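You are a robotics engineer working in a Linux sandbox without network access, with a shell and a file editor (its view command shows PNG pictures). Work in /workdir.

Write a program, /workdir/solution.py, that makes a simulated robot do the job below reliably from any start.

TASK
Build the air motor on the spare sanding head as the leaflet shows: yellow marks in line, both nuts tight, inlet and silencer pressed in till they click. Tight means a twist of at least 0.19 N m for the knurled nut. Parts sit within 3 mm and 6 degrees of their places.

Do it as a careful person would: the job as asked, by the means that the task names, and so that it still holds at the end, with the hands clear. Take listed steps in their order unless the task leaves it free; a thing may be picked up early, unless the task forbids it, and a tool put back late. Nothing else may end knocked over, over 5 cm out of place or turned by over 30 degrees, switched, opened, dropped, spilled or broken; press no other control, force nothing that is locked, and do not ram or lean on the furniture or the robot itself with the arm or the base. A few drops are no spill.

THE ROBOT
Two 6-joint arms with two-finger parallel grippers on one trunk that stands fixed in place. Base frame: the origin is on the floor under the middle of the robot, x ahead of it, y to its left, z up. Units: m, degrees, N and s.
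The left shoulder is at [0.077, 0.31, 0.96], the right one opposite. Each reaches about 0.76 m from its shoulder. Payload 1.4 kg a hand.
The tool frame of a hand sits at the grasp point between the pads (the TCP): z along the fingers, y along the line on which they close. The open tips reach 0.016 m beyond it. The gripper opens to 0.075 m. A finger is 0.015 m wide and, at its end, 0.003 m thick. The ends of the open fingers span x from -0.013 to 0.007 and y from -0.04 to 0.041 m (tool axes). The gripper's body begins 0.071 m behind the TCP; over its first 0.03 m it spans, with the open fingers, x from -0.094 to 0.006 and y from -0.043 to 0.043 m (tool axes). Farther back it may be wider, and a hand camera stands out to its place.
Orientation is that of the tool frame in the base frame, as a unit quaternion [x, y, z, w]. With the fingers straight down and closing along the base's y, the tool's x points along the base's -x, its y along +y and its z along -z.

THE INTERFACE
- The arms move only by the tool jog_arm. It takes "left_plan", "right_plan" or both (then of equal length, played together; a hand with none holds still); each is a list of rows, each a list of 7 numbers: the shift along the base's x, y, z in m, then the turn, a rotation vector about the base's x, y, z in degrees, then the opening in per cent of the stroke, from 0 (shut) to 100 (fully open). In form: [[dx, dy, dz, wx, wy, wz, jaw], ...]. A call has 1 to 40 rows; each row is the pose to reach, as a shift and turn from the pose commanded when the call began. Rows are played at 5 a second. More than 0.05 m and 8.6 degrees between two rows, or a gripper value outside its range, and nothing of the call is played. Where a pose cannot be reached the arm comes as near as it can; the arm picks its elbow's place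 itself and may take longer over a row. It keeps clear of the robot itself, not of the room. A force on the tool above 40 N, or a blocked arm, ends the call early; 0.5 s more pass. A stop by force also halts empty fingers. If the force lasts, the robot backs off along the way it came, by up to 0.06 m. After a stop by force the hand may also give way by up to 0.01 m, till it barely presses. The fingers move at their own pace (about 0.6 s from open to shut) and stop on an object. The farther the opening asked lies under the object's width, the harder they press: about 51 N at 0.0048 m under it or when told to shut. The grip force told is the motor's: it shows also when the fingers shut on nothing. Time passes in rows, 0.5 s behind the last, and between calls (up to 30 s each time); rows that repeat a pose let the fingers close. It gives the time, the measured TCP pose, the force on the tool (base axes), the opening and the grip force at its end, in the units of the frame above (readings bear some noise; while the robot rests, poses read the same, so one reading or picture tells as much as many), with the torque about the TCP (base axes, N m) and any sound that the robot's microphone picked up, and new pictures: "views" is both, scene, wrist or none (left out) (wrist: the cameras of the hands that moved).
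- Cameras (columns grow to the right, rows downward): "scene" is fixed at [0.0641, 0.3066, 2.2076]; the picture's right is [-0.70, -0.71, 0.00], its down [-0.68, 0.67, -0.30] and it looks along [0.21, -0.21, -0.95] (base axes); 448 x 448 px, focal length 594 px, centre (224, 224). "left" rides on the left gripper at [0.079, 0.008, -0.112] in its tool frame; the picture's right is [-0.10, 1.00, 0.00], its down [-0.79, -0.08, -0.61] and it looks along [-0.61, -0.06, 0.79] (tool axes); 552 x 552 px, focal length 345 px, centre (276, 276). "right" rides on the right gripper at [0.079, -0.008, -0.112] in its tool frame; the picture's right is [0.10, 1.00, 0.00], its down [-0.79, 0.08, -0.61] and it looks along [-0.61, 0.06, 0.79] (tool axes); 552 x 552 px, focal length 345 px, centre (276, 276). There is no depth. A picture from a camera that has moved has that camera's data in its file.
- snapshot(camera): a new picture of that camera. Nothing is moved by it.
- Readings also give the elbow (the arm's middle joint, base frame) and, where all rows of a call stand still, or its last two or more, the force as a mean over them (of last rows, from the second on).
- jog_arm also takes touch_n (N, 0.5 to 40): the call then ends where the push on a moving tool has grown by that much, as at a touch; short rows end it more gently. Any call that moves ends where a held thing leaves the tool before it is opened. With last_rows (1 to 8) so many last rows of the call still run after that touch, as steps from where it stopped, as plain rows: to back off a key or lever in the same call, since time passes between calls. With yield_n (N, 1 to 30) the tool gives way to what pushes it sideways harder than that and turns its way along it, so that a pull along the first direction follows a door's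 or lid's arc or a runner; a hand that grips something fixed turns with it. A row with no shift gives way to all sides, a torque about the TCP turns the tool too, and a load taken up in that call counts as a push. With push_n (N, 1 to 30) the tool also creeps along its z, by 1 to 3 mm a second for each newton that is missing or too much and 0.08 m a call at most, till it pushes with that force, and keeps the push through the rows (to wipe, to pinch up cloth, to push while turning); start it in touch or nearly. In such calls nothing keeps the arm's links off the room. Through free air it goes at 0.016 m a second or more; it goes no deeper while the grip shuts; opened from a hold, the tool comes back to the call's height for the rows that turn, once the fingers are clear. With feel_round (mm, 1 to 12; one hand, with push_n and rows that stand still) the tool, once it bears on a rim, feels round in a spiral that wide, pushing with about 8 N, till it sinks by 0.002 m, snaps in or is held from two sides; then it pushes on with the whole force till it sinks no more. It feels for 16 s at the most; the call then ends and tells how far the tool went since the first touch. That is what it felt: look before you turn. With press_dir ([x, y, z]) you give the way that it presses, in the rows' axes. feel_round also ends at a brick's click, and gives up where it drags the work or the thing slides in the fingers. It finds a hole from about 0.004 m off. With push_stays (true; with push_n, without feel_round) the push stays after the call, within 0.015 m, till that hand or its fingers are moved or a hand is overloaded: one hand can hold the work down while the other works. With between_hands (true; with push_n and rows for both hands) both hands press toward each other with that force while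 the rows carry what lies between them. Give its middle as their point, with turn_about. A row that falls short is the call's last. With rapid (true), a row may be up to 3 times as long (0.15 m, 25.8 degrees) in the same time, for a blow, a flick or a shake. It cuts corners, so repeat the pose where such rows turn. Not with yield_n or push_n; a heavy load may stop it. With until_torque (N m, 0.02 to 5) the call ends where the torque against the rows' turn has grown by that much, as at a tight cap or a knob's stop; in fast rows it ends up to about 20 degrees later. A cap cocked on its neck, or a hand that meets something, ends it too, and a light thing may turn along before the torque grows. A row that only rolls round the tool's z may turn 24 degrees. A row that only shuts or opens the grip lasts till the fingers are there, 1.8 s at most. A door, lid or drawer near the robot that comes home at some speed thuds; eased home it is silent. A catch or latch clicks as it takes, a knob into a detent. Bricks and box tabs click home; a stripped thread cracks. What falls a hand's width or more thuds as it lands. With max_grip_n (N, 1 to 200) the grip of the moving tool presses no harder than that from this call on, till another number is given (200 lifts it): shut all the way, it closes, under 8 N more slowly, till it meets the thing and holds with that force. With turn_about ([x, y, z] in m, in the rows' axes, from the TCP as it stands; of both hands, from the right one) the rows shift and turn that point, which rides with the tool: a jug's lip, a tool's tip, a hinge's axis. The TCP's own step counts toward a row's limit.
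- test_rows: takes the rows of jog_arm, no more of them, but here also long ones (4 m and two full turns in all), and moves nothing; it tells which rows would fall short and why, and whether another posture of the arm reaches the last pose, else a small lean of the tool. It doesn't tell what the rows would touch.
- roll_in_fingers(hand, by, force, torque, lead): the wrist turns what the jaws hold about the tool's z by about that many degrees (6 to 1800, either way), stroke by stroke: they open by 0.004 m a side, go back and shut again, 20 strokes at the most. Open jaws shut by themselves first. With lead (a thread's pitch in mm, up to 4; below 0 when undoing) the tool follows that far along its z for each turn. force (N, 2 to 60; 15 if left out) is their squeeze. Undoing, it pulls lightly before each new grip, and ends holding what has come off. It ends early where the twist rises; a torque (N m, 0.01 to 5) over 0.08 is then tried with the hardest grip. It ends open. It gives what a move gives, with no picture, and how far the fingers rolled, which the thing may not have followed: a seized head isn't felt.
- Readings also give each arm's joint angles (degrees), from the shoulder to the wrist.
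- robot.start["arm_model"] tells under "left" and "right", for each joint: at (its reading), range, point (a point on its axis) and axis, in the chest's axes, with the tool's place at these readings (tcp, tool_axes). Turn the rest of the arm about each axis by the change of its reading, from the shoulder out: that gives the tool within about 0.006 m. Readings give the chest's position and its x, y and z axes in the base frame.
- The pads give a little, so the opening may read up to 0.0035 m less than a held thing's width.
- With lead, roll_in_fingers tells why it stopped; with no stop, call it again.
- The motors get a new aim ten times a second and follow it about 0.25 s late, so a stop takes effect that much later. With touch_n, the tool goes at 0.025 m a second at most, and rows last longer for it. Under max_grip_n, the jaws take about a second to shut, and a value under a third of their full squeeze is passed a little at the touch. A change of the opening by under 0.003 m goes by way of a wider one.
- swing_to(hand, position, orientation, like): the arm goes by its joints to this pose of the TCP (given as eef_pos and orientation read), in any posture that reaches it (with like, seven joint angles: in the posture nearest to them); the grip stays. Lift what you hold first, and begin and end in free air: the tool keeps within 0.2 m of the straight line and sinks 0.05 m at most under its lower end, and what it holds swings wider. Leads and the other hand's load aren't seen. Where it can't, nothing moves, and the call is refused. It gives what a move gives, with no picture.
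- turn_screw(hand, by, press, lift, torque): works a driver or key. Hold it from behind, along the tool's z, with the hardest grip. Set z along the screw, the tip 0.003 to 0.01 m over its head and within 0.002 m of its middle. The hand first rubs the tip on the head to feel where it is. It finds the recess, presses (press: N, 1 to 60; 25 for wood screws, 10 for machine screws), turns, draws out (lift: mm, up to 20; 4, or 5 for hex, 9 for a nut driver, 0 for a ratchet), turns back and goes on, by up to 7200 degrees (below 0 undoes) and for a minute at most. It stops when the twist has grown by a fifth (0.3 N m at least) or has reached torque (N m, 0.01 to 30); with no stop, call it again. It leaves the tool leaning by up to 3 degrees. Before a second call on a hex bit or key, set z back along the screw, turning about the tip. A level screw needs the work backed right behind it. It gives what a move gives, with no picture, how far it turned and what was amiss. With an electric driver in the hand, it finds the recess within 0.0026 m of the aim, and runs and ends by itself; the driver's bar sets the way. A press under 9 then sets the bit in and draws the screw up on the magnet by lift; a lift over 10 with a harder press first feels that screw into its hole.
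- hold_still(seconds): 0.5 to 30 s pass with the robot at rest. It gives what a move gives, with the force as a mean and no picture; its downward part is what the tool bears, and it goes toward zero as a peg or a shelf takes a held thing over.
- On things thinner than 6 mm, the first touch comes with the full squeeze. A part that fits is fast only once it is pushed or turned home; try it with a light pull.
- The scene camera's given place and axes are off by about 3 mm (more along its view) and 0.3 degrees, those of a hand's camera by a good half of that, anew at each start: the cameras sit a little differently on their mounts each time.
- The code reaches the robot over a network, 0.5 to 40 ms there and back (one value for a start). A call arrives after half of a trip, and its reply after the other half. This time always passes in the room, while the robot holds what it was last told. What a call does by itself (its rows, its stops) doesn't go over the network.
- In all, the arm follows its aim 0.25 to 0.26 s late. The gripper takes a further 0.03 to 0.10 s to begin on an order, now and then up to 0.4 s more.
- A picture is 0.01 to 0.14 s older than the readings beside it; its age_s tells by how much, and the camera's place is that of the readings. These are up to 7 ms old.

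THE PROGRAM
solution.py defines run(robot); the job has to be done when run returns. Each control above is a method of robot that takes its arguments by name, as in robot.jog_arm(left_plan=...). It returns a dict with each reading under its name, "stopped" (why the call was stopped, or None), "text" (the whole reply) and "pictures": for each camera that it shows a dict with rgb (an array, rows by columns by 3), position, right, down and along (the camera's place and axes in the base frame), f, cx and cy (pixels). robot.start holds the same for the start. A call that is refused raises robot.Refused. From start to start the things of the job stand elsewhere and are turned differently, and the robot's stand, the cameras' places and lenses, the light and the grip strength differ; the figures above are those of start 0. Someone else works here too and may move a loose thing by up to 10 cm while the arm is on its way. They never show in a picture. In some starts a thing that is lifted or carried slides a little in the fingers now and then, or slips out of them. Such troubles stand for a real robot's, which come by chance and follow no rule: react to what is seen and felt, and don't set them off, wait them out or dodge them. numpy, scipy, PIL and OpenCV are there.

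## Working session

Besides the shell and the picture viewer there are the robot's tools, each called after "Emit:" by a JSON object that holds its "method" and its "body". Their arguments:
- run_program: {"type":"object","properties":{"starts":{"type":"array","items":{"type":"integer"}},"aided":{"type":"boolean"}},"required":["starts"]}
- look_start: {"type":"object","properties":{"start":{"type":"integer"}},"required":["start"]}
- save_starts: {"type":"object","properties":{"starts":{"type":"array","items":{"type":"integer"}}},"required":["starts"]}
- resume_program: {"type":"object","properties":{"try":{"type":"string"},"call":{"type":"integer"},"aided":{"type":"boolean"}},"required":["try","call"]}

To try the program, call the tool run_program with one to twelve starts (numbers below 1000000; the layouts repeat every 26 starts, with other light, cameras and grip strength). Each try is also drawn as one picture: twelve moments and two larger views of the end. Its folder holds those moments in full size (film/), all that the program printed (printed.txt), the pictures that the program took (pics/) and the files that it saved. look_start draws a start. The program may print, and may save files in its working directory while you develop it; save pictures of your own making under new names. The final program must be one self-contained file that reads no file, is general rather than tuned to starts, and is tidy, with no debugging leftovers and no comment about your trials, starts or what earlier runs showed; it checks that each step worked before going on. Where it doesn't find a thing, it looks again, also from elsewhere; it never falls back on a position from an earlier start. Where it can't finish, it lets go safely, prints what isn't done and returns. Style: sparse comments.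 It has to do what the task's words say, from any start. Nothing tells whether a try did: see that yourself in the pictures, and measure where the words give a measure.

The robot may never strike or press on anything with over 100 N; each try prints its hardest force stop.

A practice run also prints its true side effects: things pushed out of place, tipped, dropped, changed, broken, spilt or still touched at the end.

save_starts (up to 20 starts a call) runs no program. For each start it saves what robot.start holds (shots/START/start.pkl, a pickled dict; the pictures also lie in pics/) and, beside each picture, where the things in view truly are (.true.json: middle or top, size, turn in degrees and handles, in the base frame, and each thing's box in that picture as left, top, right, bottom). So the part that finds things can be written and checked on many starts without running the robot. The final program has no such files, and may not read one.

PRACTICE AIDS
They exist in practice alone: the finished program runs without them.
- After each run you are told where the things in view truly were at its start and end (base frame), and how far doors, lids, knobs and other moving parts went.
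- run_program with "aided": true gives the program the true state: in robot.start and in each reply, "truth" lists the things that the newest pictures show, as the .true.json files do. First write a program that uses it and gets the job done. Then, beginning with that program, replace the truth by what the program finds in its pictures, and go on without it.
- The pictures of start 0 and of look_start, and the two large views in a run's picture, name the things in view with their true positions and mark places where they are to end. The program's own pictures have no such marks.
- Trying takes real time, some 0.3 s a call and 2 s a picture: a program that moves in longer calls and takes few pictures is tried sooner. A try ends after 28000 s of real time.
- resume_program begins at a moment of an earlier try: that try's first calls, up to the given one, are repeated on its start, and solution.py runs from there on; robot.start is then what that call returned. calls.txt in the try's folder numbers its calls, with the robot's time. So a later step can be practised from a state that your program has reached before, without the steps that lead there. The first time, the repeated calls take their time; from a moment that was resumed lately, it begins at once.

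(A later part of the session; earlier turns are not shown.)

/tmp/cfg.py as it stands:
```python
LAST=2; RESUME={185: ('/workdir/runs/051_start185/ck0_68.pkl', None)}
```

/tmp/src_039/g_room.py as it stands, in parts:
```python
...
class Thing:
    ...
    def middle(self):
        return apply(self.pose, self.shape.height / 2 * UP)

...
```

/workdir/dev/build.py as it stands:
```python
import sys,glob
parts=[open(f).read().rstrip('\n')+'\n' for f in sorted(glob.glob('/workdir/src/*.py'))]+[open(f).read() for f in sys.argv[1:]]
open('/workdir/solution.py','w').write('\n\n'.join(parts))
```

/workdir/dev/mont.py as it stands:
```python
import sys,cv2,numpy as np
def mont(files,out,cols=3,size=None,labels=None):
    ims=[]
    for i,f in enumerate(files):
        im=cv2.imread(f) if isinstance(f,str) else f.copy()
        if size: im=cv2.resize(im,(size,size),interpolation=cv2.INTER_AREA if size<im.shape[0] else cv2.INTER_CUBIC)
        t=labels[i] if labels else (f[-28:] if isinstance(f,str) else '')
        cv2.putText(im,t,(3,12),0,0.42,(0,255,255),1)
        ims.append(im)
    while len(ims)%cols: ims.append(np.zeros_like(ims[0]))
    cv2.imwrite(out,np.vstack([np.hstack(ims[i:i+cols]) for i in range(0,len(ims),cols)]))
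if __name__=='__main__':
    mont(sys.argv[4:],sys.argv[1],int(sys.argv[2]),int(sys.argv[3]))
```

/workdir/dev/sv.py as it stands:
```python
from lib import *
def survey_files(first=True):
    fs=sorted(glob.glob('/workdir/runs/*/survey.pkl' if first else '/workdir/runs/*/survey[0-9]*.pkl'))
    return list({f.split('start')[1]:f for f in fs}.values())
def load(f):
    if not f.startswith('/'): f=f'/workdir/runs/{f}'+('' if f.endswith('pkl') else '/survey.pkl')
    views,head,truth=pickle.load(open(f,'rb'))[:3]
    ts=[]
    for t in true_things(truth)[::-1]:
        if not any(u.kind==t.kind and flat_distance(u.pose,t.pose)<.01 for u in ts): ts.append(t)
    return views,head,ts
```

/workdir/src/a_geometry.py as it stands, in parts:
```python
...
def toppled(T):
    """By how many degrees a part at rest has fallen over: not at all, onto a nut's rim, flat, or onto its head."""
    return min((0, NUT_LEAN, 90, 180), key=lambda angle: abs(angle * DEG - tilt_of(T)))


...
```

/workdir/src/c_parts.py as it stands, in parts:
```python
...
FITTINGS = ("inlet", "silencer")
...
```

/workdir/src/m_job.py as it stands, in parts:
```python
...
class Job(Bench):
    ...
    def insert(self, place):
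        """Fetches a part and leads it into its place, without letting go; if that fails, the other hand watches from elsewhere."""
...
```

View /workdir/runs/053_start198/film.png

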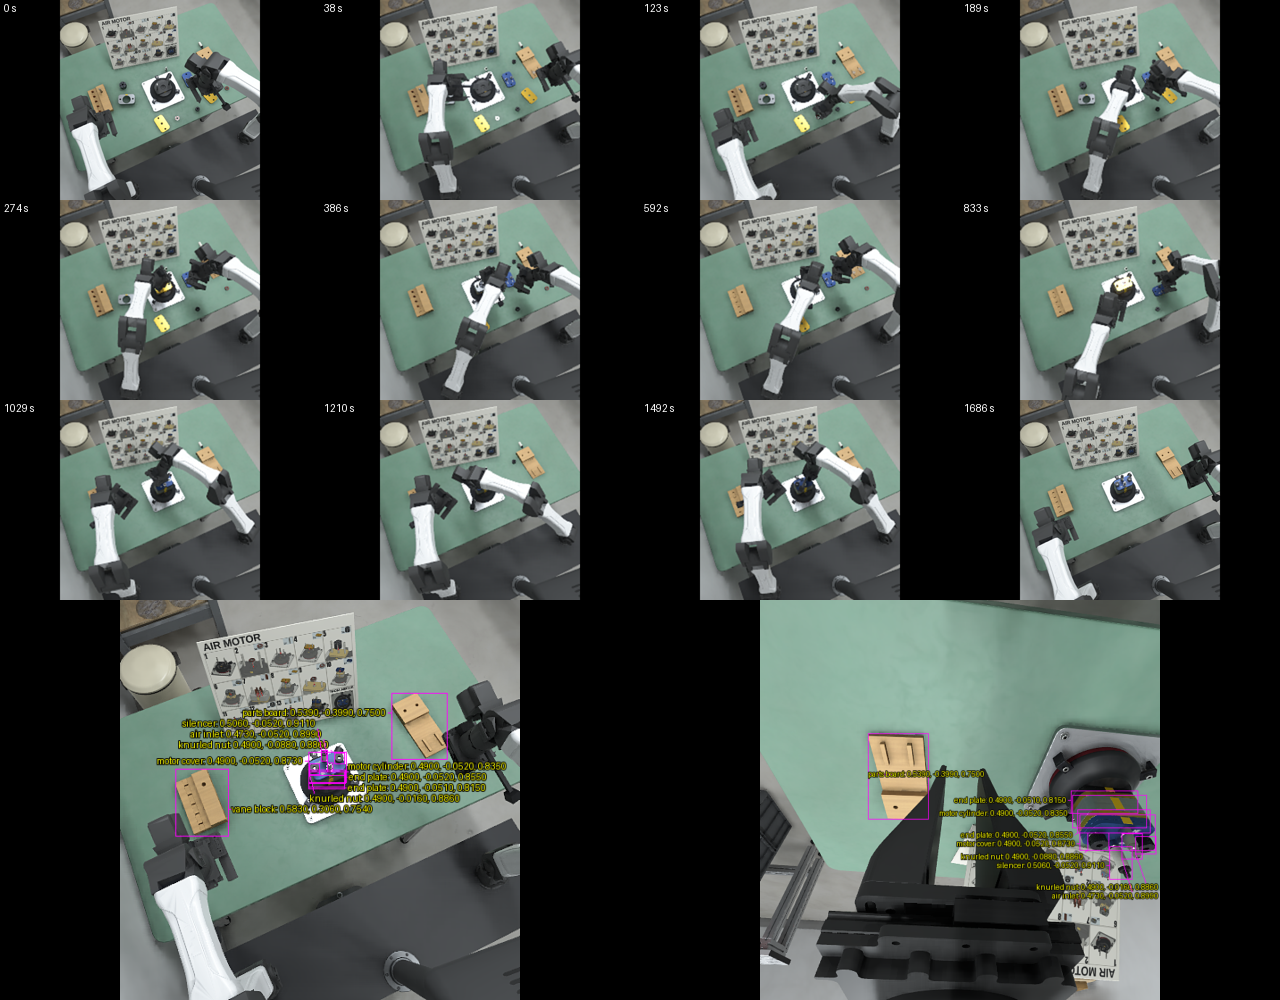

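```bash
cd /workdir; cat src/d_vision.py src/i_locate.py
```

```text
# ---------------------------------------------------------------- pictures

CAMERA_MOUNT = {
    "left": pose([0.079, 0.0077, -0.1125], turn([-0.4964, -0.5475, 1.6013])),
    "right": pose([0.079, -0.0077, -0.1125], turn([-0.5336, -0.4839, 1.4151])),
}


def sample(image, pixels):
    grid = pixels.astype(np.float32)
    return cv2.remap(image, grid[..., 0], grid[..., 1], cv2.INTER_LINEAR, borderMode=cv2.BORDER_REPLICATE)


def redness(tones):
    return np.clip((2 * np.log(tones[..., 0] / tones[..., 1]) - 0.02) / 0.12, 0, 1)


def change(difference, inner, tint):
    """How strong an edge is; the edge of a tinted thing counts only if that tint lies inside it."""
    return norm(difference) if tint is None else redness(inner) * np.sqrt(norm(difference) * np.maximum(2 * difference @ tint, 0))


class View:
    """A hand camera's picture, with the pose that the camera truly had."""

    def __init__(self, picture, camera, mount, opening):
        self.rgb, self.focal = picture["rgb"], picture["f"]
        self.centre = np.array([picture["cx"], picture["cy"]]) - 0.5
        self.camera, self.mount, self.hand = camera, mount, hand_shape(opening)
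        self.screens = []

    @property
    def tool(self):
        return self.camera @ inv(self.mount)

    def tones(self):
        return cv2.GaussianBlur(np.sqrt(self.rgb.astype(np.float32) + 8), (0, 0), 0.6)

    def clear(self):
        """The pixels that the camera's own hand leaves free."""
        hand = self.covered([apply(self.tool, corners) for corners in self.hand.pieces + [box((-94, 8), (-47, 47), (-56, -88))]], 12)
        return np.pad(~hand[3:-3, 3:-3], 3)

    def covered(self, bodies, border):
        """The pixels on and round convex bodies, each given by its corners."""
        mask = np.zeros(self.rgb.shape[:2], np.uint8)
        for corners in bodies:
            corners = corners[(corners - self.camera[:3, 3]) @ self.camera[:3, 2] > 0.02]
            if len(corners):
                hull = cv2.convexHull(np.round(self.project(corners)).astype(np.int32))
                cv2.fillConvexPoly(mask, hull, 1)
                cv2.polylines(mask, [hull], True, 1, border)
        return mask > 0

    def project(self, points, camera=None):
        camera = self.camera if camera is None else camera
        local = (points - camera[:3, 3]) @ camera[:3, :3]
        return self.centre + self.focal * local[..., :2] / np.maximum(local[..., 2:], 1e-3)

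    def rays(self, pixels):
        flat = (np.asarray(pixels) - self.centre) / self.focal
        return unit(np.concatenate([flat, np.ones_like(flat[..., :1])], -1) @ self.camera[:3, :3].T)

    def on_level(self, pixels, z):
        rays = self.rays(pixels)
        return self.camera[:3, 3] + rays * (z - self.camera[2, 3]) / np.minimum(rays[..., 2:], -1e-3)

    def shows(self, points, of=None):
        seen = (np.abs(self.project(points) - self.centre) < self.centre - 3).all(1)
        for shape, T in ([(self.hand, self.tool)] if self.hand else []) + self.screens:
            if seen.any() and shape is not of:
                into = inv(T)
                seen[seen] = ~shape.hides(apply(into, self.camera[:3, 3]), apply(into, points[seen]), -0.2 * MM)
        return seen

    def edges(self, shape, T):
        """The shape's edge points in sight (its own frame), their pixels and their normals in the picture."""
        local, tangents = shape.edges(apply(inv(T), self.camera[:3, 3]))
        seen = self.shows(apply(T, local), shape)
        local, tangents = local[seen], tangents[seen]
        pixels = self.project(apply(T, local))
        along = unit(self.project(apply(T, local + 1e-4 * tangents)) - pixels)
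        normals = along[:, ::-1] * [1, -1]
        outward = ((pixels - self.project(apply(T, shape.centre))) * normals).sum(1, keepdims=True) >= 0
        return local, pixels, np.where(outward, normals, -normals)

    def contrast(self, pixels, normals, offsets, tint):
        """How sharply the picture changes across each edge, at offsets along its normal."""
        along = normals[:, None, ::-1] * [1, -1]
        line = pixels[:, None] + offsets[:, None] * normals[:, None]
        a, b, c, d = (sample(self.tones, line + i * 0.6 * normals[:, None] + j * along)
                      for i, j in ((1, 0.7), (1, -0.7), (-1, 0.7), (-1, -0.7)))
        inner = sample(self.tones, line - 1.5 * normals[:, None])
        return np.maximum(change(c + d - a - b, inner, tint) / 2.4 - 0.25 * norm(a - b + c - d), 0)

    def find_edges(self, pixels, normals, reach, tint=None):
        """For each edge point the offset of the likeliest edge near it, and how far to trust that."""
        offsets = np.arange(-np.ceil(2 * reach) - 1, np.ceil(2 * reach) + 2) / 2
        strength = self.contrast(pixels, normals, offsets, tint)
        left, middle, right = strength[:, :-2], strength[:, 1:-1], strength[:, 2:]
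        merit = np.sqrt(middle) * ((middle >= left) & (middle > right)) * np.exp(-0.8 * (offsets[1:-1] / reach) ** 2)
        best = np.arange(len(pixels)), merit.argmax(1)
        fine = 0.25 * (left[best] - right[best]) / np.minimum(left[best] + right[best] - 2 * middle[best], -1e-6)
        trust = np.clip((middle[best] - 0.12) / 0.4, 0, 1) * (merit[best] > 0)
        return offsets[1:-1][best[1]] + np.clip(fine, -0.3, 0.3), trust


def edge_scores(views, shape, T, moves):
    """How well the shape's edges lie on edges of the pictures after each move (x, y, z, yaw)."""
    total, count = np.zeros(len(moves)), 0
    for view in views:
        local, _, normals = view.edges(shape, T)
        if len(local) < 6:
            continue
        stride = 1 + len(local) // 120
        arms, normals = local[::stride] @ T[:3, :3].T, normals[::stride]
        points = T[:3, 3] + moves[:, None, :3] + arms + moves[:, None, 3:] * np.cross(UP, arms)
        pixels, along = view.project(points), normals[:, ::-1] * [1, -1]
        across, lengthwise = (sample(view.tones, pixels - d) - sample(view.tones, pixels + d) for d in (normals, along))
        strength = np.maximum(change(across, sample(view.tones, pixels - 1.2 * normals), shape.tint) - 1.2 * norm(lengthwise), 0)
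        total += (strength / (strength + 0.8)).sum(1)
        count += len(arms)
    return total / max(count, 1)


def search(views, shape, T, radius, step):
    """The best level shift of the shape within the radius, and its score."""
    ticks = np.arange(-int(radius / step), int(radius / step) + 1) * step
    moves = np.array([(x, y, 0, 0) for x in ticks for y in ticks if np.hypot(x, y) <= radius])
    scores = edge_scores(views, shape, T, moves)
    best = np.argmax(scores * (1 - 0.1 * (norm(moves) / radius) ** 2))
    return shift(*moves[best, :3]) @ T, scores[best]


def pixel_jacobian(view, points, pivot):
    """How the points' pixels move when they shift and turn about the pivot."""
    R = view.camera[:3, :3]
    local = (points - view.camera[:3, 3]) @ R
    slopes = view.focal / local[:, 2, None, None] * (R.T[:2] - (local[:, :2] / local[:, 2:])[:, :, None] * R.T[2])
    return np.concatenate([slopes, np.cross((points - pivot)[:, None], slopes)], axis=2)


class Fit:
    """A shape's pose fitted to edges. The columns of freedom span how far it may lie from the guess."""

    def __init__(self, views, shape, guess, freedom, reaches=(4, 3, 2, 1.5), start=None, marks=None):
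        self.pose = guess if start is None else start
        x = np.linalg.lstsq(freedom, gap(self.pose, guess), rcond=None)[0]
        self.support, self.count, information = 0.0, 0, np.eye(len(x))
        for reach in reaches:
            J, error, trust = self.measure(views, shape, reach, marks)
            self.count = len(error)
            if self.count < 6:
                break
            J, step = J @ freedom, np.zeros(len(x))
            for scale in (reach / 2, reach / 3, reach / 4):
                weight = trust / (1 + ((error - J @ step) / scale) ** 2) ** 1.5
                information = J.T @ (weight[:, None] * J) + np.eye(len(x))
                step = np.linalg.solve(information, J.T @ (weight * error) - x)
            x = x + step
            self.pose = nudged(guess, freedom @ x)
            self.support = np.mean(np.minimum(2 * trust, 1) * (np.abs(error - J @ step) < 0.9))
        self.covariance = freedom @ np.linalg.inv(information) @ freedom.T
        self.surprise = norm(x)
        self.merit = (self.support - 0.4) * self.count - 0.3 * self.surprise ** 2
        axis = apply(self.pose, np.outer(np.linspace(0.05, 0.95, 12), shape.height * UP))
        for view in views if shape.tint is not None else ():
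            self.merit += (2 * redness(sample(view.tones, view.project(axis[None]))[0]) - 1) @ view.shows(axis, shape)

    def measure(self, views, shape, reach, marks):
        rows, pivot = [np.zeros((0, 8))], self.pose[:3, 3]
        for view in views:
            local, pixels, normals = view.edges(shape, self.pose)
            if len(local):
                J = np.einsum("ni,nij->nj", normals, pixel_jacobian(view, apply(self.pose, local), pivot))
                rows.append(np.column_stack([J, *view.find_edges(pixels, normals, reach, shape.tint)]))
        if marks:
            points = apply(self.pose, [point for point, _ in marks])
            error = np.array([pixel for _, pixel in marks]) - views[0].project(points)
            J = pixel_jacobian(views[0], points, pivot).reshape(-1, 6)
            rows.append(np.column_stack([J, error.ravel(), np.full(len(J), 40.0)]))
        rows = np.vstack(rows)
        return rows[:, :6], rows[:, 6], rows[:, 7]


def spread(level, height, tilt, yaw):
    """Freedom of a pose, in millimetres and degrees."""
    return np.diag([level * MM, level * MM, height * MM, tilt * DEG, tilt * DEG, yaw * DEG]) + 1e-9 * np.eye(6)
# ---------------------------------------------------------------- placing known things in pictures

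def best_fit(fits):
    return max(fits, key=lambda fit: fit.merit)


def fit_resting(views, part, radius, in_holder=False):
    """A part that rests near its last known pose, on the table or in a holder whose pose is known."""
    wide, angular = radius > 8 * MM, part.kind not in ROUND or toppled(part.pose) % 180 > 0
    if in_holder:
        start = search(views, part.shape, part.pose, 4 * MM, 0.4 * MM)[0]
        freedom = spread(1.5, 0.2, 2, 4 * angular) if toppled(part.pose) or part.kind != "vane" else spread(0.5, 0.5, 0.5, 0)
        return best_fit(Fit(views, part.shape, part.pose, freedom, start=T) for T in (start, part.pose))
    found = [search(views, part.shape, nudged(part.pose, [0, 0, z * MM, 0, 0, a * DEG]), radius, max(0.5 * MM, radius / 16))
             for z in ((-4, 0, 4) if wide else (0,)) for a in ((-4, 0, 4) if wide and angular else (0,))]
    starts = [T for T, _ in sorted(found, key=lambda f: -f[1])[:3]] + [part.pose]
    freedom = spread(radius / MM / 2, 2.5 if wide else 1.5, 0.5, 4 * angular)
    fit = best_fit(Fit(views, part.shape, part.pose, freedom, (4, 3, 2, 1.5), start) for start in starts)
    if wide and fit.support < 0.62 and part.kind in ("bearing", "plate", "cylinder", "cover") and not awry(part):
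        leaning = fit_leaning(views, part, radius)
        return leaning if leaning.support > max(fit.support + 0.12, 0.6) else fit
    return fit


def fit_leaning(views, part, radius):
    """A flat part that has come to lie with one side up on something else."""
    fits, level = [], upright(part.pose)
    for tilt, way in itertools.product((7, 15, 24), np.arange(8) * np.pi / 4):
        turned = turned_about(level, level[:3, 3], tilt * DEG * rot_z(way)[:3, 0])
        guess = search(views, part.shape, shift(*part.middle[:2], TABLE_Z) @ resting(part.shape, turned), radius, radius / 12)[0]
        fits.append(Fit(views, part.shape, guess, spread(4, 3, 6, 4), (6, 4, 3, 2, 1.5)))
    return best_fit(fits)


def fit_held(views, shape, own, in_hand, loose):
    """A part between the fingers of the hand that took the own view; if loose, it may have slid and swung in them."""
    guess, R = own.tool @ in_hand, own.tool[:3, :3]
    lever = guess[:3, 3] - apply(own.tool, FINGERTIP * 0.8)
    axes = np.block([[R * MM, np.cross(R.T, lever).T * DEG], [np.zeros((3, 3)), R * DEG]])
    flat = shape.height < 3 * MM
    if flat:
        axes[:3] = np.hstack([rot_z(yaw_of(own.tool @ rot_z(np.pi / 2)) + np.pi / 2)[:3, :3] * [1.5, 1, 0.6] * MM, np.zeros((3, 3))])
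    if flat or not loose:
        fit = Fit(views, shape, guess, axes * [0.8, 0.5, 0.8, 1, 2, 1], (3, 2, 1.5))
    else:
        freedom = axes * [3, 0.8, 3, 1.5, 4, 1.5]
        fit = Fit(views, shape, guess, freedom, (5, 4, 3, 2, 1.5))
        sight = unit(fit.pose[:3, 3] - own.camera[:3, 3])
        fit = best_fit([fit] + [Fit(views, shape, guess, freedom, start=shift(*(d * MM * sight)) @ fit.pose) for d in (-8, -4, 4, 8)])
    slides = (0,) if flat else (-4, 0, 4)
    for swings, doubtful, convincing in (((-13, 0, 13), 0.65, 0), ((-55, -41, -27, 27, 41, 55), 0.55, 0.58)):
        if loose and fit.support < doubtful:
            freedom = axes * [3 - 2 * flat, 0.8, 3 - 2 * flat, 1.5, 0.7 * max(swings), 1.5]
            fits = [Fit(views, shape, guess, freedom, (5, 3, 2, 1.5), nudged(guess, axes @ [x, 0, z, 0, a, 0]))
                    for x, z, a in itertools.product(slides, slides, swings)]
            fit = best_fit([fit] + [other for other in fits if other.support > convincing])
    return fit


def fit_seated(views, part, seat, highest):
    """A part somewhere on the upright line over its seat."""
    if not GRIPS[part.kind].symmetry:
        seat = seat @ rot_z(yaw_of(inv(seat) @ part.pose))
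    heights = np.arange(0, highest + 2 * MM, 1.5 * MM)
    scores = [edge_scores(views, part.shape, shift(z=z) @ seat, np.zeros((1, 4)))[0] for z in heights]
    heights = {0.0, *heights[np.argsort(scores)[-3:]]}
    fit = best_fit(Fit(views, part.shape, shift(z=z) @ seat, spread(0.7, 1.5, 1.5, 3)) for z in heights)
    if part.kind == "bearing" and fit.support < 0.75:
        cocked = [shift(z=z * MM) @ seat @ rot_z(a * DEG) @ shift(y=tilt / 12 * MM * (tilt > 20)) @ rot_x(tilt * DEG)
                  for z, tilt in ((3, 14), (6, 14), (9, 14), (6, 28), (7, 42), (8, 56)) for a in range(0, 360, 60 if tilt < 20 else 30)]
        fit = best_fit([fit] + [Fit(views, part.shape, T, spread(1.5, 2, 6, 0)) for T in cocked])
    return fit


def place_camera(view, head):
    """Corrects a view's camera by the head in it."""
    arm, fits = view.arm, []
    J = jacobian(arm.hand, arm.q, apply(arm.into_base, head[:3, 3]))
    for reach, slack in ((4, 0.8), (10, 3)):
        marks, start = screw_marks(view, head, 4), head
        if len(marks) < 2 or fits:
            start = search([view], HEAD, head, reach * MM, reach / 10 * MM)[0]
            marks = screw_marks(view, start, 3)
        freedom = np.hstack([J * 0.12 * DEG, slack * spread(1, 1, 0.06, 0.06)])
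        fits.append(Fit([view], HEAD, head, freedom, (5, 3, 2, 1.5), start, marks))
        if fits[-1].support > 0.7:
            break
    fit = max(fits, key=lambda fit: fit.support + 0.05 * (fit is fits[0]))
    log('   camera', arm.hand[0], (gap(fit.pose @ shift(z=.12), head @ shift(z=.12)) / U).round(1), round(fit.support, 2), fit.count, len(marks), level=2)  #D
    if fit.support > 0.4:
        view.camera = head @ inv(fit.pose) @ view.camera


def refit_mate(views, mate):
    """Corrects the pose of a part on the motor that has some play."""
    if mate.kind == "rotor":
        found = sorted((search(views, ROTOR_TOP, mate.pose @ rot_z(a * DEG), 3 * MM, 0.5 * MM) for a in range(-32, 33, 8)), key=lambda f: -f[1])
        fit = best_fit(Fit(views, ROTOR_TOP, mate.pose, spread(1.2, 0.3, 0.3, 15), (3, 2, 1.5), T) for T, _ in found[:3])
    else:
        fit = Fit(views, mate.shape, mate.pose, spread(0.5, 0.3, 2 if mate.kind == "shaft" else 0.3, 1), (3, 2, 1.5))
    log('  mate', (gap(fit.pose, mate.pose) / U).round(1), round(fit.support, 2), fit.count, level=2)  #D
    if fit.support > 0.45 and fit.count > 20:
        mate.pose = fit.pose


def slots_of(rotor):
    return [upright(rotor.pose) @ rot_z(72 * k * DEG) for k in range(5)]


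def brown_shares(views, rotor, expected):
    """How brown (0 to 1) the rotor's top is along each slot and between the slots; where it is hardly seen, as expected."""
    turns = [slot @ rot_z(a * DEG) for slot in slots_of(rotor) for a in (-4, 0, 4, 26, 36, 46)]
    points = np.array([apply(T, box(np.arange(12.5, 19), (0,), (29.8,))) for T in turns])
    total, weights = 0.1 * np.column_stack([expected, np.zeros(5)]), 0.1
    for view in views:
        seen = view.shows(points.reshape(-1, 3)).reshape(points.shape[:2])
        tones = sample(view.tones, view.project(points))
        warmth = (2 * np.log(tones[..., 0] / tones[..., 1]) * seen).sum(1) / np.maximum(seen.sum(1), 1)
        if seen.mean() > 0.3:
            brown = np.clip((warmth - np.percentile(warmth[seen.any(1)], 30)) / 0.3, 0, 1) * seen.any(1)
            sight = view.camera[:3, 3] - points.mean((0, 1))
            weight = (0.2 * sight[2] / norm(sight) ** 2) ** 2 * seen.reshape(5, 2, -1).mean(2) ** 2
            total, weights = total + weight * brown.reshape(5, 2, 3).max(2), weights + weight
    return (total / weights).T


def fit_holder(view, holder, radius):
    """The block or the board, which stand flat on the table."""
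    level = shift(*holder.pose[:2, 3], TABLE_Z) @ rot_z(yaw_of(holder.pose))
    guesses = [shift(z=z * MM) @ level for z in (-4, -2, -1, 0, 1, 2, 4)] + [level @ rot_z(a * DEG) for a in (-4, 4) if radius > 8 * MM]
    starts = [search([view], holder.shape, T, radius, max(0.5 * MM, radius / 16))[0] for T in guesses] + [holder.pose]
    return best_fit(Fit([view], holder.shape, level, spread(radius / MM / 2, 2.5, 0.5, 4), reaches, start)
                    for start in starts for reaches in ((4, 3, 2, 1.5), (12, 9, 6, 4, 3, 2, 1.5)))
```

```bash
cd /workdir; for f in runs/0{31,32,35,37,44,48,5[0-2]}_*/log.txt; do n=$(grep -c ' push ' $f); m=$(grep -cE 'FETCH (inlet|silencer)' $f); d=$(grep -E 'DETOUR (inlet|silencer)' $f | cut -c1-70 | tr '\n' ';'); [ $m -gt 0 ] && echo "$(basename $(dirname $f)) fetch=$m push=$(grep ' push ' $f | awk '{print $4}' | tr '\n' ' ') $d"; done; cat dev/lib.py | head -80
```

```text
031_start50 fetch=4 push= 
032_start57 fetch=2 push= 
032_start62 fetch=2 push=8 16 24 8  
032_start63 fetch=2 push=8 16 24  
032_start71 fetch=2 push=8  
035_start70 fetch=2 push=8  
035_start73 fetch=2 push=8 8  
035_start75 fetch=2 push=8  
035_start77 fetch=2 push=8 8  
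035_start80 fetch=2 push= 
037_start106 fetch=6 push= 
037_start107 fetch=2 push=8  
037_start78 fetch=2 push=8 8  
037_start79 fetch=2 push=8 16 24  
037_start84 fetch=6 push=8 16 24 8  0 1084 DETOUR inlet [0.593 -0.413 0.747] [0.39 0.14] 90 right 1.66;0 1408 DETOUR inlet [0.235 0.059 0.747] [0.3 0.16] 90 right 1.76;
037_start85 fetch=2 push=8 16 24 8  
037_start86 fetch=2 push=8  
037_start87 fetch=2 push=8  
037_start90 fetch=2 push=8  
037_start94 fetch=1 push= 
044_start133 fetch=2 push=6 6  
044_start135 fetch=2 push=6  
044_start136 fetch=2 push=6  
044_start137 fetch=2 push=6  
044_start138 fetch=2 push=6  
044_start139 fetch=2 push=6 6  
044_start140 fetch=2 push=6 6  
044_start141 fetch=2 push= 
044_start148 fetch=2 push=6 6  
044_start151 fetch=2 push=6  
044_start153 fetch=2 push=6  
044_start155 fetch=2 push= 
048_start138 fetch=2 push= 
048_start168 fetch=2 push=6  
048_start180 fetch=2 push=6 6  
048_start181 fetch=2 push= 
import os
os.environ['OPENBLAS_NUM_THREADS']='1'
import sys,glob,pickle,time,json
sys.path.insert(0,'/workdir/dev')
from mont import mont
if os.path.exists('/workdir/view/a.png') and not os.environ.get('BG'): os.remove('/workdir/view/a.png')
for _f in sorted(glob.glob('/workdir/src/*.py')): exec(compile(open(_f).read(),_f,'exec'))
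np.set_printoptions(suppress=True,linewidth=200)
def campose(p): return pose(p['position'],Rotation.from_matrix(np.c_[p['right'],p['down'],p['along']]).as_matrix())
def overlay(view,items,size=400,pad=1.25,gamma=.7,box=None):
    px=[view.edges(s,T)[1] for s,T in items]; a=px[0] if len(px[0]) else view.project(items[0][1][None,:3,3])
    c=(a.max(0)+a.min(0))/2; r=max((a.max(0)-a.min(0)).max()/2*pad,14)
    if box is not None: c,r=np.array(box[:2],float),box[2]
    k=size/(2*r); M=np.array([[-k,0,size/2+k*c[0]],[0,-k,size/2+k*c[1]]])
    im=cv2.warpAffine((255*(view.rgb[...,::-1]/255.)**gamma).astype('u1'),M,(size,size),flags=cv2.INTER_CUBIC)
    for a,col in zip(px,[(0,0,255),(0,255,255),(255,0,255),(255,255,0)]*9):
        for u in a: cv2.circle(im,tuple(np.round((M@np.r_[u,1])*16).astype(int)),14,col,-1,cv2.LINE_AA,4)
    return im
def tune(make,par,obs,freedom,free=None,iters=5,marks=None):
    "fit shape parameters; obs: list of [views,T]"
    par=dict(par); keys=free or list(par)
    for it in range(iters):
        sh=make(**par); A=np.eye(len(keys))*2; b=np.zeros(len(keys)); reach=max(1.5,4-it)
        alt=[make(**{**par,k:par[k]+1e-5}) for k in keys]; sup=[]
        for n,o in enumerate(obs):
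            f=Fit(o[0],sh,o[1],freedom,start=o[2] if len(o)>2 else None,reaches=(reach,reach),marks=marks[n] if marks else None); o[2:]=[f.pose]; T=f.pose; sup.append(f.support)
            rows=[]
            for v in o[0]:
                local,px,nr=v.edges(sh,T)
                if len(local)<5: continue
                e,w=v.find_edges(px,nr,reach); w=w/(1+(e/(reach/3))**2)
                PJ=np.einsum('ni,nij->nj',nr,pixel_jacobian(v,apply(T,local),T[:3,3])); cols=[]
                for s2 in alt:
                    l2=s2.edges(apply(inv(T),v.camera[:3,3]))[0]
                    from scipy.spatial import cKDTree
                    d,i=cKDTree(l2).query(local); dl=(l2[i]-local)*(d<1e-6)[:,None]/1e-5
                    cols.append((PJ[:,:3]*(dl@T[:3,:3].T)).sum(1))
                rows.append(np.column_stack([PJ@freedom*(0 if marks else 1),*cols,e,w]))
            if not rows: continue
            R=np.vstack(rows); J=R[:,:-2]; H=J.T@(R[:,-1:]*J); g=J.T@(R[:,-1]*R[:,-2]); S=H[6:,:6]@np.linalg.inv(H[:6,:6]+np.eye(6))
            A+=H[6:,6:]-S@H[:6,6:]; b+=g[6:]
        d=np.clip(np.linalg.solve(A,b)*1.3,-2,2)
        for k,x in zip(keys,d): par[k]=round(par[k]+x,3)+1.1e-4
    print({k:round(float(v),2) for k,v in par.items()},'support',np.round(np.percentile(sup,[0,50]),2))
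    return par
class FakeRobot:
    def __init__(s,reply): s.start=reply
    def snapshot(s,camera): return {'pictures':{camera:s.pic}}
def logview(a,e):
    a.note(e['reply']); a.command,a.sag=e['command'],e['sag']; a.robot.pic=e['p']; v=a.view(); v.tag=e['tag']; return v
U=np.r_[[MM]*3,[DEG]*3]
def surveys(): return {int(d.split('start')[1]):d for d in sorted(glob.glob('/workdir/runs/01[0-3]_start*')) if os.path.exists(d+'/log.pkl')}
def loadlog(d): return [e for e in pickle.load(open(d+'/log.pkl','rb')) if e['h']!='scene']
NAMES={'ball bearing':'bearing','motor shaft':'shaft','end plate':'plate','rotor':'rotor','motor cylinder':'cylinder','vane':'vane','motor cover':'cover','washer':'washer','knurled nut':'nut','air inlet':'inlet','silencer':'silencer','vane block':'block','parts board':'board'}
def truths(log):
    out={}
    for e in log:
        for t in e.get('truth') or []:
            if t['name'] in NAMES: out[(t['name'],*t['centre'])]=(NAMES[t['name']],shift(*t['centre'][:2],t['foot_top_z'][0])@rot_z((t['yaw']+90)*DEG))
    return list(out.values())
exec(compile(open('/workdir/dev/harness.py').read(),'harness','exec'))
def kept(run,n): return pickle.load(open(f'/workdir/runs/{run}/k{n}.pkl','rb'))

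def traces(run):
    f=open(f'/workdir/runs/{run}/trace.pkl','rb'); R=[]
    while 1:
        try: R.append(pickle.load(f))
        except EOFError: return R
def scatter(pts,size=(420,330),xs=1,ys=.5):
    "pts: x,y,colour,marker"
    P=np.array(pts,float); lo,hi=P[:,:2].min(0),P[:,:2].max(0); lo,hi=lo-.05*(hi-lo),hi+.05*(hi-lo); im=np.full((size[1],size[0],3),255,'u1')
    f=lambda x,y:(int((x-lo[0])/(hi[0]-lo[0])*size[0]),int((hi[1]-y)/(hi[1]-lo[1])*size[1]))
    for x in np.arange(np.ceil(lo[0]/xs),hi[0]/xs)*xs: cv2.line(im,f(x,lo[1]),f(x,hi[1]),(210,)*3); cv2.putText(im,f'{x:g}',(f(x,0)[0],size[1]-3),0,.35,(0,0,0))
    for y in np.arange(np.ceil(lo[1]/ys),hi[1]/ys)*ys: cv2.line(im,f(lo[0],y),f(hi[0],y),(210,)*3); cv2.putText(im,f'{y:g}',(1,f(0,y)[1]),0,.35,(0,0,0))
    for x,y,c,m in P: cv2.drawMarker(im,f(x,y),[(0,0,0),(0,0,255),(0,160,0),(255,0,0),(255,0,255),(0,160,255)][int(c)],[0,1,3,4][int(m)],6)
    return im
def job_at(run,n):
    "the Job of the last checkpoint before call n"
    cks=[(int(f.split('_')[-1][:-4]),f) for f in glob.glob(f'/workdir/runs/{run}/ck*')]
    return pickle.load(open(max(c for c in cks if c[0]<=n)[1],'rb'))[0]
```

```bash
cd /workdir/dev; cat harness.py main.py mk.py | head -150; cat > /tmp/ly.py <<'E'
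import sys; sys.path.insert(0,'/workdir/dev')
from sv import *
for f in sorted(glob.glob('/workdir/runs/*/survey*.pkl')+glob.glob('/workdir/runs/*/sv*.pkl')):
    try: d=pickle.load(open(f,'rb'))
    except Exception as e: continue
    if len(d)>3:
        l=[(t.kind,t.middle.round(3).tolist(),toppled(t.pose)) for t in d[3] if t.kind in FITTINGS and toppled(t.pose)]
        if l: print(f[14:],l)
E
python3 /tmp/ly.py
```

```text
import pickle,time,sys
np.set_printoptions(suppress=True,linewidth=200)
class Counted:
    def __init__(s,r,n=0): s.r=r; s.n=n; s.start=r.start; s.Refused=r.Refused; s.truth={}; s.log=[]
    def __getstate__(s): return dict(n=s.n)
    def __setstate__(s,d): s.__dict__.update(d)
    def __getattr__(s,k):
        f=getattr(s.r,k)
        def g(**a):
            s.n+=1; r=f(**a)
            for t in r.get('truth') or []: s.truth[(t['name'],*t['centre'])]=t
            if r.get('truth'):
                with open('truth.pkl','ab') as fh: pickle.dump((s.n,[(NAMES.get(t['name'],t['name']),t['centre'],t['foot_top_z'],t.get('yaw'),t.get('tilt')) for t in r['truth']]),fh)
            [log(l,level=0) for l in r['text'].split('\n') if l.startswith('heard')]
            s.last=r; return r
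        return g
NAMES={'ball bearing':'bearing','motor shaft':'shaft','end plate':'plate','rotor':'rotor','motor cylinder':'cylinder','vane':'vane','motor cover':'cover','washer':'washer','knurled nut':'nut','air inlet':'inlet','silencer':'silencer','vane block':'block','parts board':'board'}
def true_things(ts):
    out=[]
    for t in ts:
        T=shift(*t['centre'][:2],t['foot_top_z'][0])@rot_z((t['yaw']+(0 if t['name'] in('vane','rotor') else 90))*DEG)
        if t['name']=='leaflet': out.append(Thing('leaflet',T@shift(-.0965)@rot_y(-61*DEG)))
        elif t['name'] in NAMES: out.append(Thing(NAMES[t['name']],T))
    return out
U=np.r_[[MM]*3,[DEG]*3]; ROBOT=None; PRINT=-1; KEEP=[0]
def log(*a,level=1,keep=None):
    if ROBOT is None: return
    t=' '.join(' '.join(str(x).split()) if isinstance(x,np.ndarray) else str(x) for x in a).replace('[ ','[').replace(' ]',']')
    if keep:
        views,part,T=keep
        pickle.dump((views,part.kind,part.pose,T,[a.in_hand for a in JOB.arms if a.held],JOB.head),open(f'k{ROBOT.n}.pkl','wb'))
    with open('log.txt','a') as f: f.write(f'{level} {ROBOT.n} {t}\n')
    if level<=PRINT: print(ROBOT.n,t)
def _view_state(s): return {k:v for k,v in s.__dict__.items() if k not in('tones','clear')}
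View.__getstate__=_view_state
def _named_shape(k): return HEAD if k=='head' else SHAPES[k]
def _shape_reduce(s,p):
    for k,v in [('head',HEAD),*SHAPES.items()]:
        if v is s: return _named_shape,(k,)
    return object.__reduce_ex__(s,p)
Shape.__reduce_ex__=_shape_reduce
import types
_m=types.ModuleType('sol'); sys.modules['sol']=_m
for _k,_v in list(globals().items()):
    if (isinstance(_v,type) or _k=='_named_shape') and _v.__module__==_view_state.__module__: _v.__module__='sol'; setattr(_m,_k,_v)

def wrench(arm): return np.r_[arm.reply[arm.hand+'_force'],arm.reply[arm.hand+'_ft_torque']]
def weigh(arm):
    T=arm.tool; out=[]
    for z in (.04,0,.04,0):
        arm.go(shift(z=z)@T,.01); out.append(np.r_[wrench(arm),jacobian(arm.hand,arm.reading).T@wrench(arm),arm.command-arm.reading])
    pickle.dump(out,open('wr.pkl','ab')); log('  weigh',arm.held.kind,np.array(out)[:,2],np.mean(out,0)[:3].round(1))
def keep_survey(job,views,missing):
    pickle.dump((views,job.head,list(ROBOT.truth.values()),job.things),open(f'survey{ROBOT.n}.pkl','wb'))
    log('STOCK missing',missing,[(t.kind,round(float(t.merit),2),round(tilt_of(t.pose)/DEG)) for t in job.things if not t.built and t.kind not in('head','leaflet') and (t.merit<.78 or tilt_of(t.pose)>.1)],level=0)

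def trace(arm,before,part,options):
    r=arm.reply
    with open('trace.pkl','ab') as f: pickle.dump(dict(n=ROBOT.n,h=arm.hand,r0=before,c0=arm.command,c=np.array([c for c,_ in part]),r=arm.reading,off=arm.offset,w=wrench(arm),force=arm.force,fp=arm.force_point,width=arm.width,by=sys._getframe(2).f_code.co_name,reply={k:v for k,v in r.items() if k not in('pictures','truth')},opt=options),f)
import os
START=int(os.getcwd().split('start')[-1]) if '_start' in os.getcwd() else -1

def extra(arm): return [l for l in arm.reply['text'].split('\n') if not l.startswith(('left_','right_','chest','time')) and 'joints allow' not in l]

def dump_state():
    import traceback; log(traceback.format_exc().replace('\n',' | '),level=4); pickle.dump((JOB,0),open(f'st{ROBOT.n}.pkl','wb'))
import traceback
def run(robot):
    global ROBOT,JOB
    if RESUME:
        _f,_k=RESUME[START] if len(RESUME)>1 else [*RESUME.values()][0]; JOB,first=pickle.load(open(_f,'rb')); first=first if _k is None else _k; ROBOT=Counted(robot,JOB.arms[0].robot.n)
        for a in JOB.arms: a.robot=ROBOT; a.__dict__.setdefault('berth',0)
        for t in JOB.things: t.shape=SHAPES.get(t.kind,HEAD)
    else:
        ROBOT=Counted(robot); JOB=Job(ROBOT); JOB.survey(); first=0
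    t0=time.time()
    try:
        if 'experiment' in globals(): return experiment(JOB)
        if RESUME and _k is not None: JOB.recover()
        for i,step in list(enumerate([*JOB.steps().values(),lambda:0]))[first:LAST+1]:
            pickle.dump((JOB,i),open(f'ck{i}_{ROBOT.n}.pkl','wb'))
            if i<LAST: log("STEP",i,round(time.time()-t0),ROBOT.last.get("time_s") if "last" in ROBOT.__dict__ else 0,level=0); JOB.carry_out(step)
    except Exception as e:
        print('step',locals().get('i'),ROBOT.n,''.join(traceback.format_exc().splitlines(True)[-(1 if isinstance(e,Failure) else 5):])); log(traceback.format_exc())
    if LAST>20: JOB.stand_back()
    print('real',round(time.time()-t0),'cpu',round(time.process_time()),'calls',ROBOT.n)
"mk.py [last step] [run-folder step] [extra.py]: builds a development solution.py"
import sys,glob,subprocess
a=[x for x in sys.argv[1:] if not x.endswith('.py')]; last=int(a[0]) if a else 99; res=None
if len(a)>1: res={int(r.split('start')[1]):((f'/workdir/runs/{r}/st'+k.split('@')[1]+'.pkl',int(k.split('@')[0])) if '@' in k else (glob.glob(f'/workdir/runs/{r}/ck{k}_*.pkl')[0],None)) for r,k in zip(a[1::2],a[2::2])}; print(*res.values())
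open('/tmp/cfg.py','w').write(f'LAST={last}; RESUME={res!r}\n')
subprocess.run(['python3','/workdir/dev/build.py','/workdir/dev/harness.py','/tmp/cfg.py','/workdir/dev/main.py']+[x for x in sys.argv[1:] if x.endswith('.py')])
035_start42/survey325.pkl [('silencer', [0.676, -0.406, 0.748], 90)]
035_start42/survey375.pkl [('silencer', [0.676, -0.405, 0.748], 90)]
035_start42/survey412.pkl [('silencer', [0.675, -0.405, 0.748], 90)]
035_start42/survey462.pkl [('silencer', [0.667, -0.406, 0.748], 90)]
035_start42/survey499.pkl [('silencer', [0.676, -0.406, 0.748], 90)]
035_start42/survey549.pkl [('silencer', [0.676, -0.406, 0.748], 90)]
035_start42/survey586.pkl [('silencer', [0.676, -0.405, 0.748], 90)]
035_start42/survey636.pkl [('silencer', [0.668, -0.405, 0.748], 90)]
035_start42/survey673.pkl [('silencer', [0.676, -0.406, 0.748], 90)]
035_start42/survey68.pkl [('silencer', [0.677, -0.406, 0.748], 90)]
035_start42/survey723.pkl [('silencer', [0.676, -0.406, 0.748], 90)]
035_start80/survey1010.pkl [('inlet', [0.653, -0.047, 0.747], 90)]
035_start80/survey1044.pkl [('inlet', [0.653, -0.047, 0.747], 90)]
035_start80/survey1078.pkl [('inlet', [0.653, -0.048, 0.747], 90)]
035_start80/survey976.pkl [('inlet', [0.653, -0.047, 0.747], 90)]
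037_start84/survey1068.pkl [('inlet', [0.615, -0.414, 0.747], 90)]
037_start84/survey1408.pkl [('inlet', [0.256, 0.053, 0.747], 90)]
037_start84/survey1456.pkl [('inlet', [0.313, 0.142, 0.747], 90)]
037_start94/survey1029.pkl [('silencer', [0.673, -0.408, 0.748], 90)]
037_start94/survey1063.pkl [('silencer', [0.675, -0.406, 0.748], 90)]
037_start94/survey1113.pkl [('silencer', [0.674, -0.408, 0.748], 90)]
037_start94/survey1147.pkl [('silencer', [0.674, -0.408, 0.748], 90)]
037_start94/survey1181.pkl [('silencer', [0.675, -0.407, 0.748], 90)]
037_start94/survey1231.pkl [('silencer', [0.666, -0.407, 0.748], 90)]
037_start94/survey1265.pkl [('silencer', [0.666, -0.407, 0.748], 90)]
037_start94/survey68.pkl [('silencer', [0.664, -0.408, 0.748], 90)]
037_start94/survey793.pkl [('silencer', [0.665, -0.408, 0.748], 90), ('inlet', [0.671, -0.075, 0.747], 90)]
037_start94/survey827.pkl [('silencer', [0.667, -0.408, 0.748], 90)]
037_start94/survey877.pkl [('silencer', [0.666, -0.408, 0.748], 90)]
037_start94/survey911.pkl [('silencer', [0.666, -0.408, 0.748], 90), ('inlet', [0.678, -0.081, 0.747], 90)]
037_start94/survey945.pkl [('silencer', [0.665, -0.408, 0.748], 90)]
037_start94/survey995.pkl [('silencer', [0.666, -0.408, 0.748], 90)]
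037_start98/survey1022.pkl [('inlet', [0.437, -0.267, 0.747], 90)]
037_start98/survey1056.pkl [('inlet', [0.441, -0.557, 0.747], 90)]
037_start98/survey1140.pkl [('inlet', [0.437, -0.267, 0.747], 90)]
037_start98/survey1174.pkl [('inlet', [0.442, -0.557, 0.747], 90)]
037_start98/survey1258.pkl [('inlet', [0.437, -0.267, 0.747], 90)]
037_start98/survey1292.pkl [('inlet', [0.442, -0.558, 0.747], 90)]
037_start98/survey1376.pkl [('inlet', [0.437, -0.267, 0.747], 90)]
037_start98/survey1410.pkl [('inlet', [0.436, -0.552, 0.747], 90)]
037_start98/survey818.pkl [('inlet', [0.436, -0.552, 0.747], 90)]
037_start98/survey868.pkl [('inlet', [0.437, -0.269, 0.747], 90)]
037_start98/survey902.pkl [('inlet', [0.437, -0.267, 0.747], 90)]
037_start98/survey936.pkl [('inlet', [0.446, -0.561, 0.747], 90)]
037_start98/survey988.pkl [('inlet', [0.437, -0.267, 0.747], 90)]
039_start120/survey152.pkl [('silencer', [0.671, -0.406, 0.748], 90)]
039_start124/survey489.pkl [('inlet', [0.44, -0.556, 0.747], 90)]
039_start124/survey548.pkl [('inlet', [0.44, -0.556, 0.747], 90)]
039_start124/survey603.pkl [('inlet', [0.441, -0.557, 0.747], 90)]
041_start124/survey449.pkl [('inlet', [0.44, -0.558, 0.747], 90)]
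041_start124/survey548.pkl [('inlet', [0.44, -0.556, 0.747], 90)]
041_start124/survey672.pkl [('inlet', [0.44, -0.556, 0.747], 90)]
042_start124/survey548.pkl [('inlet', [0.441, -0.557, 0.747], 90)]
043_start124/survey548.pkl [('inlet', [0.441, -0.558, 0.747], 90)]
043_start124/survey713.pkl [('inlet', [0.44, -0.557, 0.747], 90)]
```

```bash
cd /workdir; cat src/j_grasps.py
```

```text
# ---------------------------------------------------------------- choosing grasps

# width and height of the fingertips (mm), squeeze (N), weight (N), angle after which the part looks the same (degrees)
Grip = collections.namedtuple("Grip", "width height squeeze weight symmetry")
GRIPS = {
    "bearing": Grip(26, 3.5, 45, 0.3, 0), "shaft": Grip(10, 44, 25, 0.4, 0), "plate": Grip(58, 2.5, 45, 3.9, 180),
    "rotor": Grip(40, 10, 30, 2.2, 0), "cylinder": Grip(58, 10, 45, 2.8, 360), "vane": Grip(10.8, 22, 30, 0, 180),
    "cover": Grip(58, 4, 45, 2.1, 360), "washer": Grip(17, -6, 18, 0, 0), "nut": Grip(24.5, 7, 20, 0.2, 0),
    "inlet": Grip(15, 15, 40, 0.2, 0), "silencer": Grip(16, 18, 40, 0.1, 0),
}
PRESS_RADII = {"bearing": 9.5, "plate": 20, "rotor": 14, "cylinder": 26.5, "cover": 21, "washer": 6.5, "nut": 8}
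Grasp = collections.namedtuple("Grasp", "score arm tool opening")
WORKABLE, GOOD, FAR = 0.3, 0.9, 0.54


def grip_width(kind, hold):
    """How wide a part is along the line on which the fingers close."""
    axis = np.abs(hold[:3, 1]).argmax()
    return np.ptp(SHAPES[kind].cloud[:, axis]) if axis == 2 or (kind, axis) == ("vane", 1) else GRIPS[kind].width * MM


def heading(arm, point):
    return np.arctan2(*(point - arm_base(arm.hand))[1::-1])


def distance_from(arm, point):
    return norm((point - arm_base(arm.hand))[:2])


def spins(kind, T, arm, step=15):
    """The turns about a part's axis that leave it as it is; for a round part they set out from the arm's heading."""
    if toppled(T) % 180:
        return [np.eye(4)] + [rot_z(np.pi)] * (kind == "nut")
    first = 0 if GRIPS[kind].symmetry else heading(arm, T[:3, 3]) - yaw_of(T)
    return [rot_z(first + a * DEG) for a in range(0, 360, GRIPS[kind].symmetry or step)]


def pinch(height, pitch, offset=0.0, azimuth=np.pi / 2, inset=3.5):
    """The tool's pose, in a part's frame, with the lowest corner of the fingertips at that height.

    Leaning fingers reach so many millimetres farther, which keeps the part's axis well within their pads.
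    """
    along = inset * MM * np.clip(pitch / (25 * DEG), -1, 1)
    lift = 6 * MM * np.sin(abs(pitch)) - along * np.sin(pitch)
    return shift(0, offset, height + lift) @ tool_turn(azimuth, pitch) @ shift(-along, 0, -FINGERTIP[2])


def overview(hold):
    """How well the hand's camera still looks down on the motor when it holds an upright part so."""
    return np.interp(np.arctan2(-hold[2, 0], -hold[2, 2]) / DEG, (53, 68), (1, 0.15))


def holds(kind, fallen=0):
    """Ways to hold a part that stands or has fallen over, each with a factor that tells how well it is liked."""
    grip = GRIPS[kind]
    if fallen:
        stance = lying(SHAPES[kind], fallen)
        _, y, z = apply(stance, (grip.height + 3) * MM * UP)
        found = [(inv(stance) @ pinch(max(z - 6 * MM, 0.2 * MM), pitch * DEG, y, azimuth * DEG), 1 - abs(pitch) / 300)
                 for pitch in range(-35, 46, 5) for azimuth in (90, -90)]
        return [(hold, liking * (overview(hold) if kind == "vane" else 1)) for hold, liking in found]
    if kind == "washer":
        return [(pinch(height * MM, pitch * DEG), liking * (1 - abs(pitch) / 300 - max(pitch - 15, 0) / 70))
                for pitch in range(-40, 46, 5) for height, liking in ((grip.height, 1), (0.5, 0.4))]
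    offsets = (0, -10, 10, -20, 20) if grip.width > 50 else (0,)
    azimuths = (90, -90) if grip.symmetry == 360 else (90,)
    lifts = (0, 6) if kind in FITTINGS + ("rotor", "cylinder") else (0, 4.5) if kind == "nut" else (0,)
    inset = {"shaft": 7.5, "silencer": 7, "inlet": 5}.get(kind, 3.5)
    return [(pinch((grip.height + lift) * MM, pitch * DEG, offset * MM, azimuth * DEG, inset),
             (1 - (offset / 32) ** 2 - abs(pitch) / 300) * (1 - lift / 24))
            for pitch, offset, azimuth, lift in itertools.product(range(-40, 61, 5), offsets, azimuths, lifts)]


def holds_by_the_ends(part):
    """Ways to take a part that lies on its side by its two ends, which serve only to put it down elsewhere."""
    if toppled(part.pose) != 90 or part.kind not in TOPPLES or part.shape.height > 0.06:
        return []
    level = inv(part.pose) @ shift(*part.middle) @ rot_z(np.arctan2(part.pose[1, 2], part.pose[0, 2]))
    depth = min(6 * MM, max(0.3 * np.ptp(part.cloud[:, 2]), 1.3 * MM))
    return [(level @ pinch(-depth, pitch * DEG, 0, azimuth * DEG), 0.6) for pitch in range(-30, 46, 10) for azimuth in (90, -90)]


def righting(part):
    """Holds on a part that lies awry, and ways to turn it so far that it drops onto its underside when let go."""
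    if on_edge(part.kind, part.pose):
        across = part.pose[:3, 1 if part.kind == "vane" else 2]
        leans = np.outer((40, -40)[:1 + (part.kind not in MARKS)], unit(np.cross(across, UP)))
        height, offsets = max(GRIPS[part.kind].width / 2 - 18, -1.5), (0,)
    else:
        across, height = part.pose[:3, 0], -2
        angle, offsets = (73, (0,)) if part.kind == "nut" else (108, (-22, 22))
        leans = np.outer((angle, -angle), across)
    level = inv(part.pose) @ shift(*part.middle) @ rot_z(np.arctan2(across[1], across[0]))
    return ([(level @ pinch(height * MM, pitch * DEG, offset * MM, azimuth * DEG), 1.0)
             for pitch, offset, azimuth in itertools.product(range(-35, 46, 5), offsets, (90, -90))],
            [turned_about(part.pose, part.middle, lean * DEG) for lean in leans])


def best_pick(space, kind, T, hold):
    """The best way to take a part at T with the given hold."""
    best, width = Grasp(0.0, space.arm, None, 0), grip_width(kind, hold)
    for spin in spins(kind, T, space.arm, 5 if distance_from(space.arm, T[:3, 3]) > FAR else 15):
        tool = T @ spin @ hold
        for play, liking in ((18 * MM, 1.0), (9 * MM, 0.6)):
            opening = min(width + play, FULL_OPENING)
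            score = liking * space.comfort(tool, opening)
            for rise in (0.015, 0.035):
                if score > best.score:
                    q = space.arm.reach(shift(z=rise) @ tool)
                    score = min(score, liking * space.clearance(q, opening, footing=True))
            if score > best.score and kind == "washer":
                score = min(score, 1.5 * space.clearance(space.arm.inverse(tool), width - 2 * MM, footing=True))
                score *= 1 if space.grounded(tool, opening) else 0.3
            if score > best.score:
                best = Grasp(score, space.arm, tool, opening)
            if score > 1.2 or score <= -1:
                break
    return best


class Place:
    """Where a part is to go: its pose there, how far above that it first meets something, and how far it may slide alone.

    onward lists moves that the hand must be able to make with the part before it lets go.
    """

    def __init__(self, kind, T, entry=0.0, drops=(0,), mate=None, onward=()):
        self.kind, self.pose, self.entry, self.drops = kind, T, entry * MM, np.array(drops) * MM
        self.mate, self.onward = mate, onward

    def best(self, space, hold, step=15):
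        """The score, the part's pose and the drop of the best way to bring it here with the given hold."""
        best = 0.0, None, 0.0
        opening = grip_width(self.kind, hold)
        for spin in spins(self.kind, self.pose, space.arm, step):
            tool = self.pose @ spin @ hold
            above = space.comfort(shift(z=self.entry + 10 * MM) @ tool, opening)
            for drop in self.drops:
                liking = 1 - (drop - self.drops[0]) / 0.07
                score = liking * above
                for move in (np.eye(4), *self.onward):
                    if score > best[0]:
                        score = min(score, liking * space.comfort(shift(z=drop) @ move @ tool, opening))
                if score > best[0]:
                    best = score, self.pose @ spin, drop
        return best


RELEASE = 3.2 * MM


def place_scores(spaces, place, fallen=0):
    """The holds that can bring a part to the place, the best first: (score, space, hold)."""
    scored = [(liking * place.best(space, hold)[0], space, hold) for space in spaces for hold, liking in holds(place.kind, fallen)]
    return sorted((s for s in scored if s[0] > WORKABLE), key=lambda s: -s[0])


def both(a, b):
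    return 0.0 if min(a, b) <= 0 else (2 / (a ** -3 + b ** -3)) ** (1 / 3)


def direct_grasp(kind, T, scored, floor=0.0):
    """The best grasp of a part at T among the scored holds."""
    best = Grasp(floor, None, None, 0)
    for score, space, hold in scored:
        if both(score, 2) <= best.score:
            break
        grasp = best_pick(space, kind, T, hold)
        if both(score, grasp.score) > best.score:
            best = grasp._replace(score=both(score, grasp.score))
    return best


def best_touch(spaces, points):
    """How shut fingers best bear on all the points from above; the tool's pose is given for a point at the origin."""
    best = Grasp(0.0, None, None, 0)
    for space, yaw, pitch in itertools.product(spaces, range(-60, 61, 15), range(-20, 61, 10)):
        hold = pinch(0, pitch * DEG, 0, yaw * DEG + heading(space.arm, points[0]))
        score = liking = 1.6 * (1 - abs(pitch) / 200 - abs(yaw) / 600)
        for point in points:
            if score > best.score:
                score = min(score, liking / 1.6 * space.comfort(shift(*point) @ hold, 0))
        if score > best.score:
            best = Grasp(score, space.arm, hold, 0)
    return best


def best_sweep(spaces, seat, opening):
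    """The arm, the hold and the two ends of the widest arc through which a nut over the seat can be turned."""
    sweeps = []
    for space, pitch in itertools.product(spaces, range(0, 51, 5)):
        hold = pinch(GRIPS["nut"].height * MM, pitch * DEG, 0, heading(space.arm, seat))

        def free(angle):
            tools = [shift(*(seat + z * UP)) @ rot_z(angle) @ hold for z in (0, 8 * MM)]
            return all(space.arm.inverse(T)[2] > 46 * DEG and space.comfort(T, opening) > 0.5 for T in tools)

        ends = [max(itertools.takewhile(free, way * np.arange(0, 81, 5) * DEG), key=abs, default=0.0) for way in (-1, 1)]
        sweeps.append((ends[1] - ends[0] - pitch ** 2 / 50 * DEG, space.arm, hold, *ends))
    return max(sweeps, key=lambda sweep: sweep[0])[1:]
```

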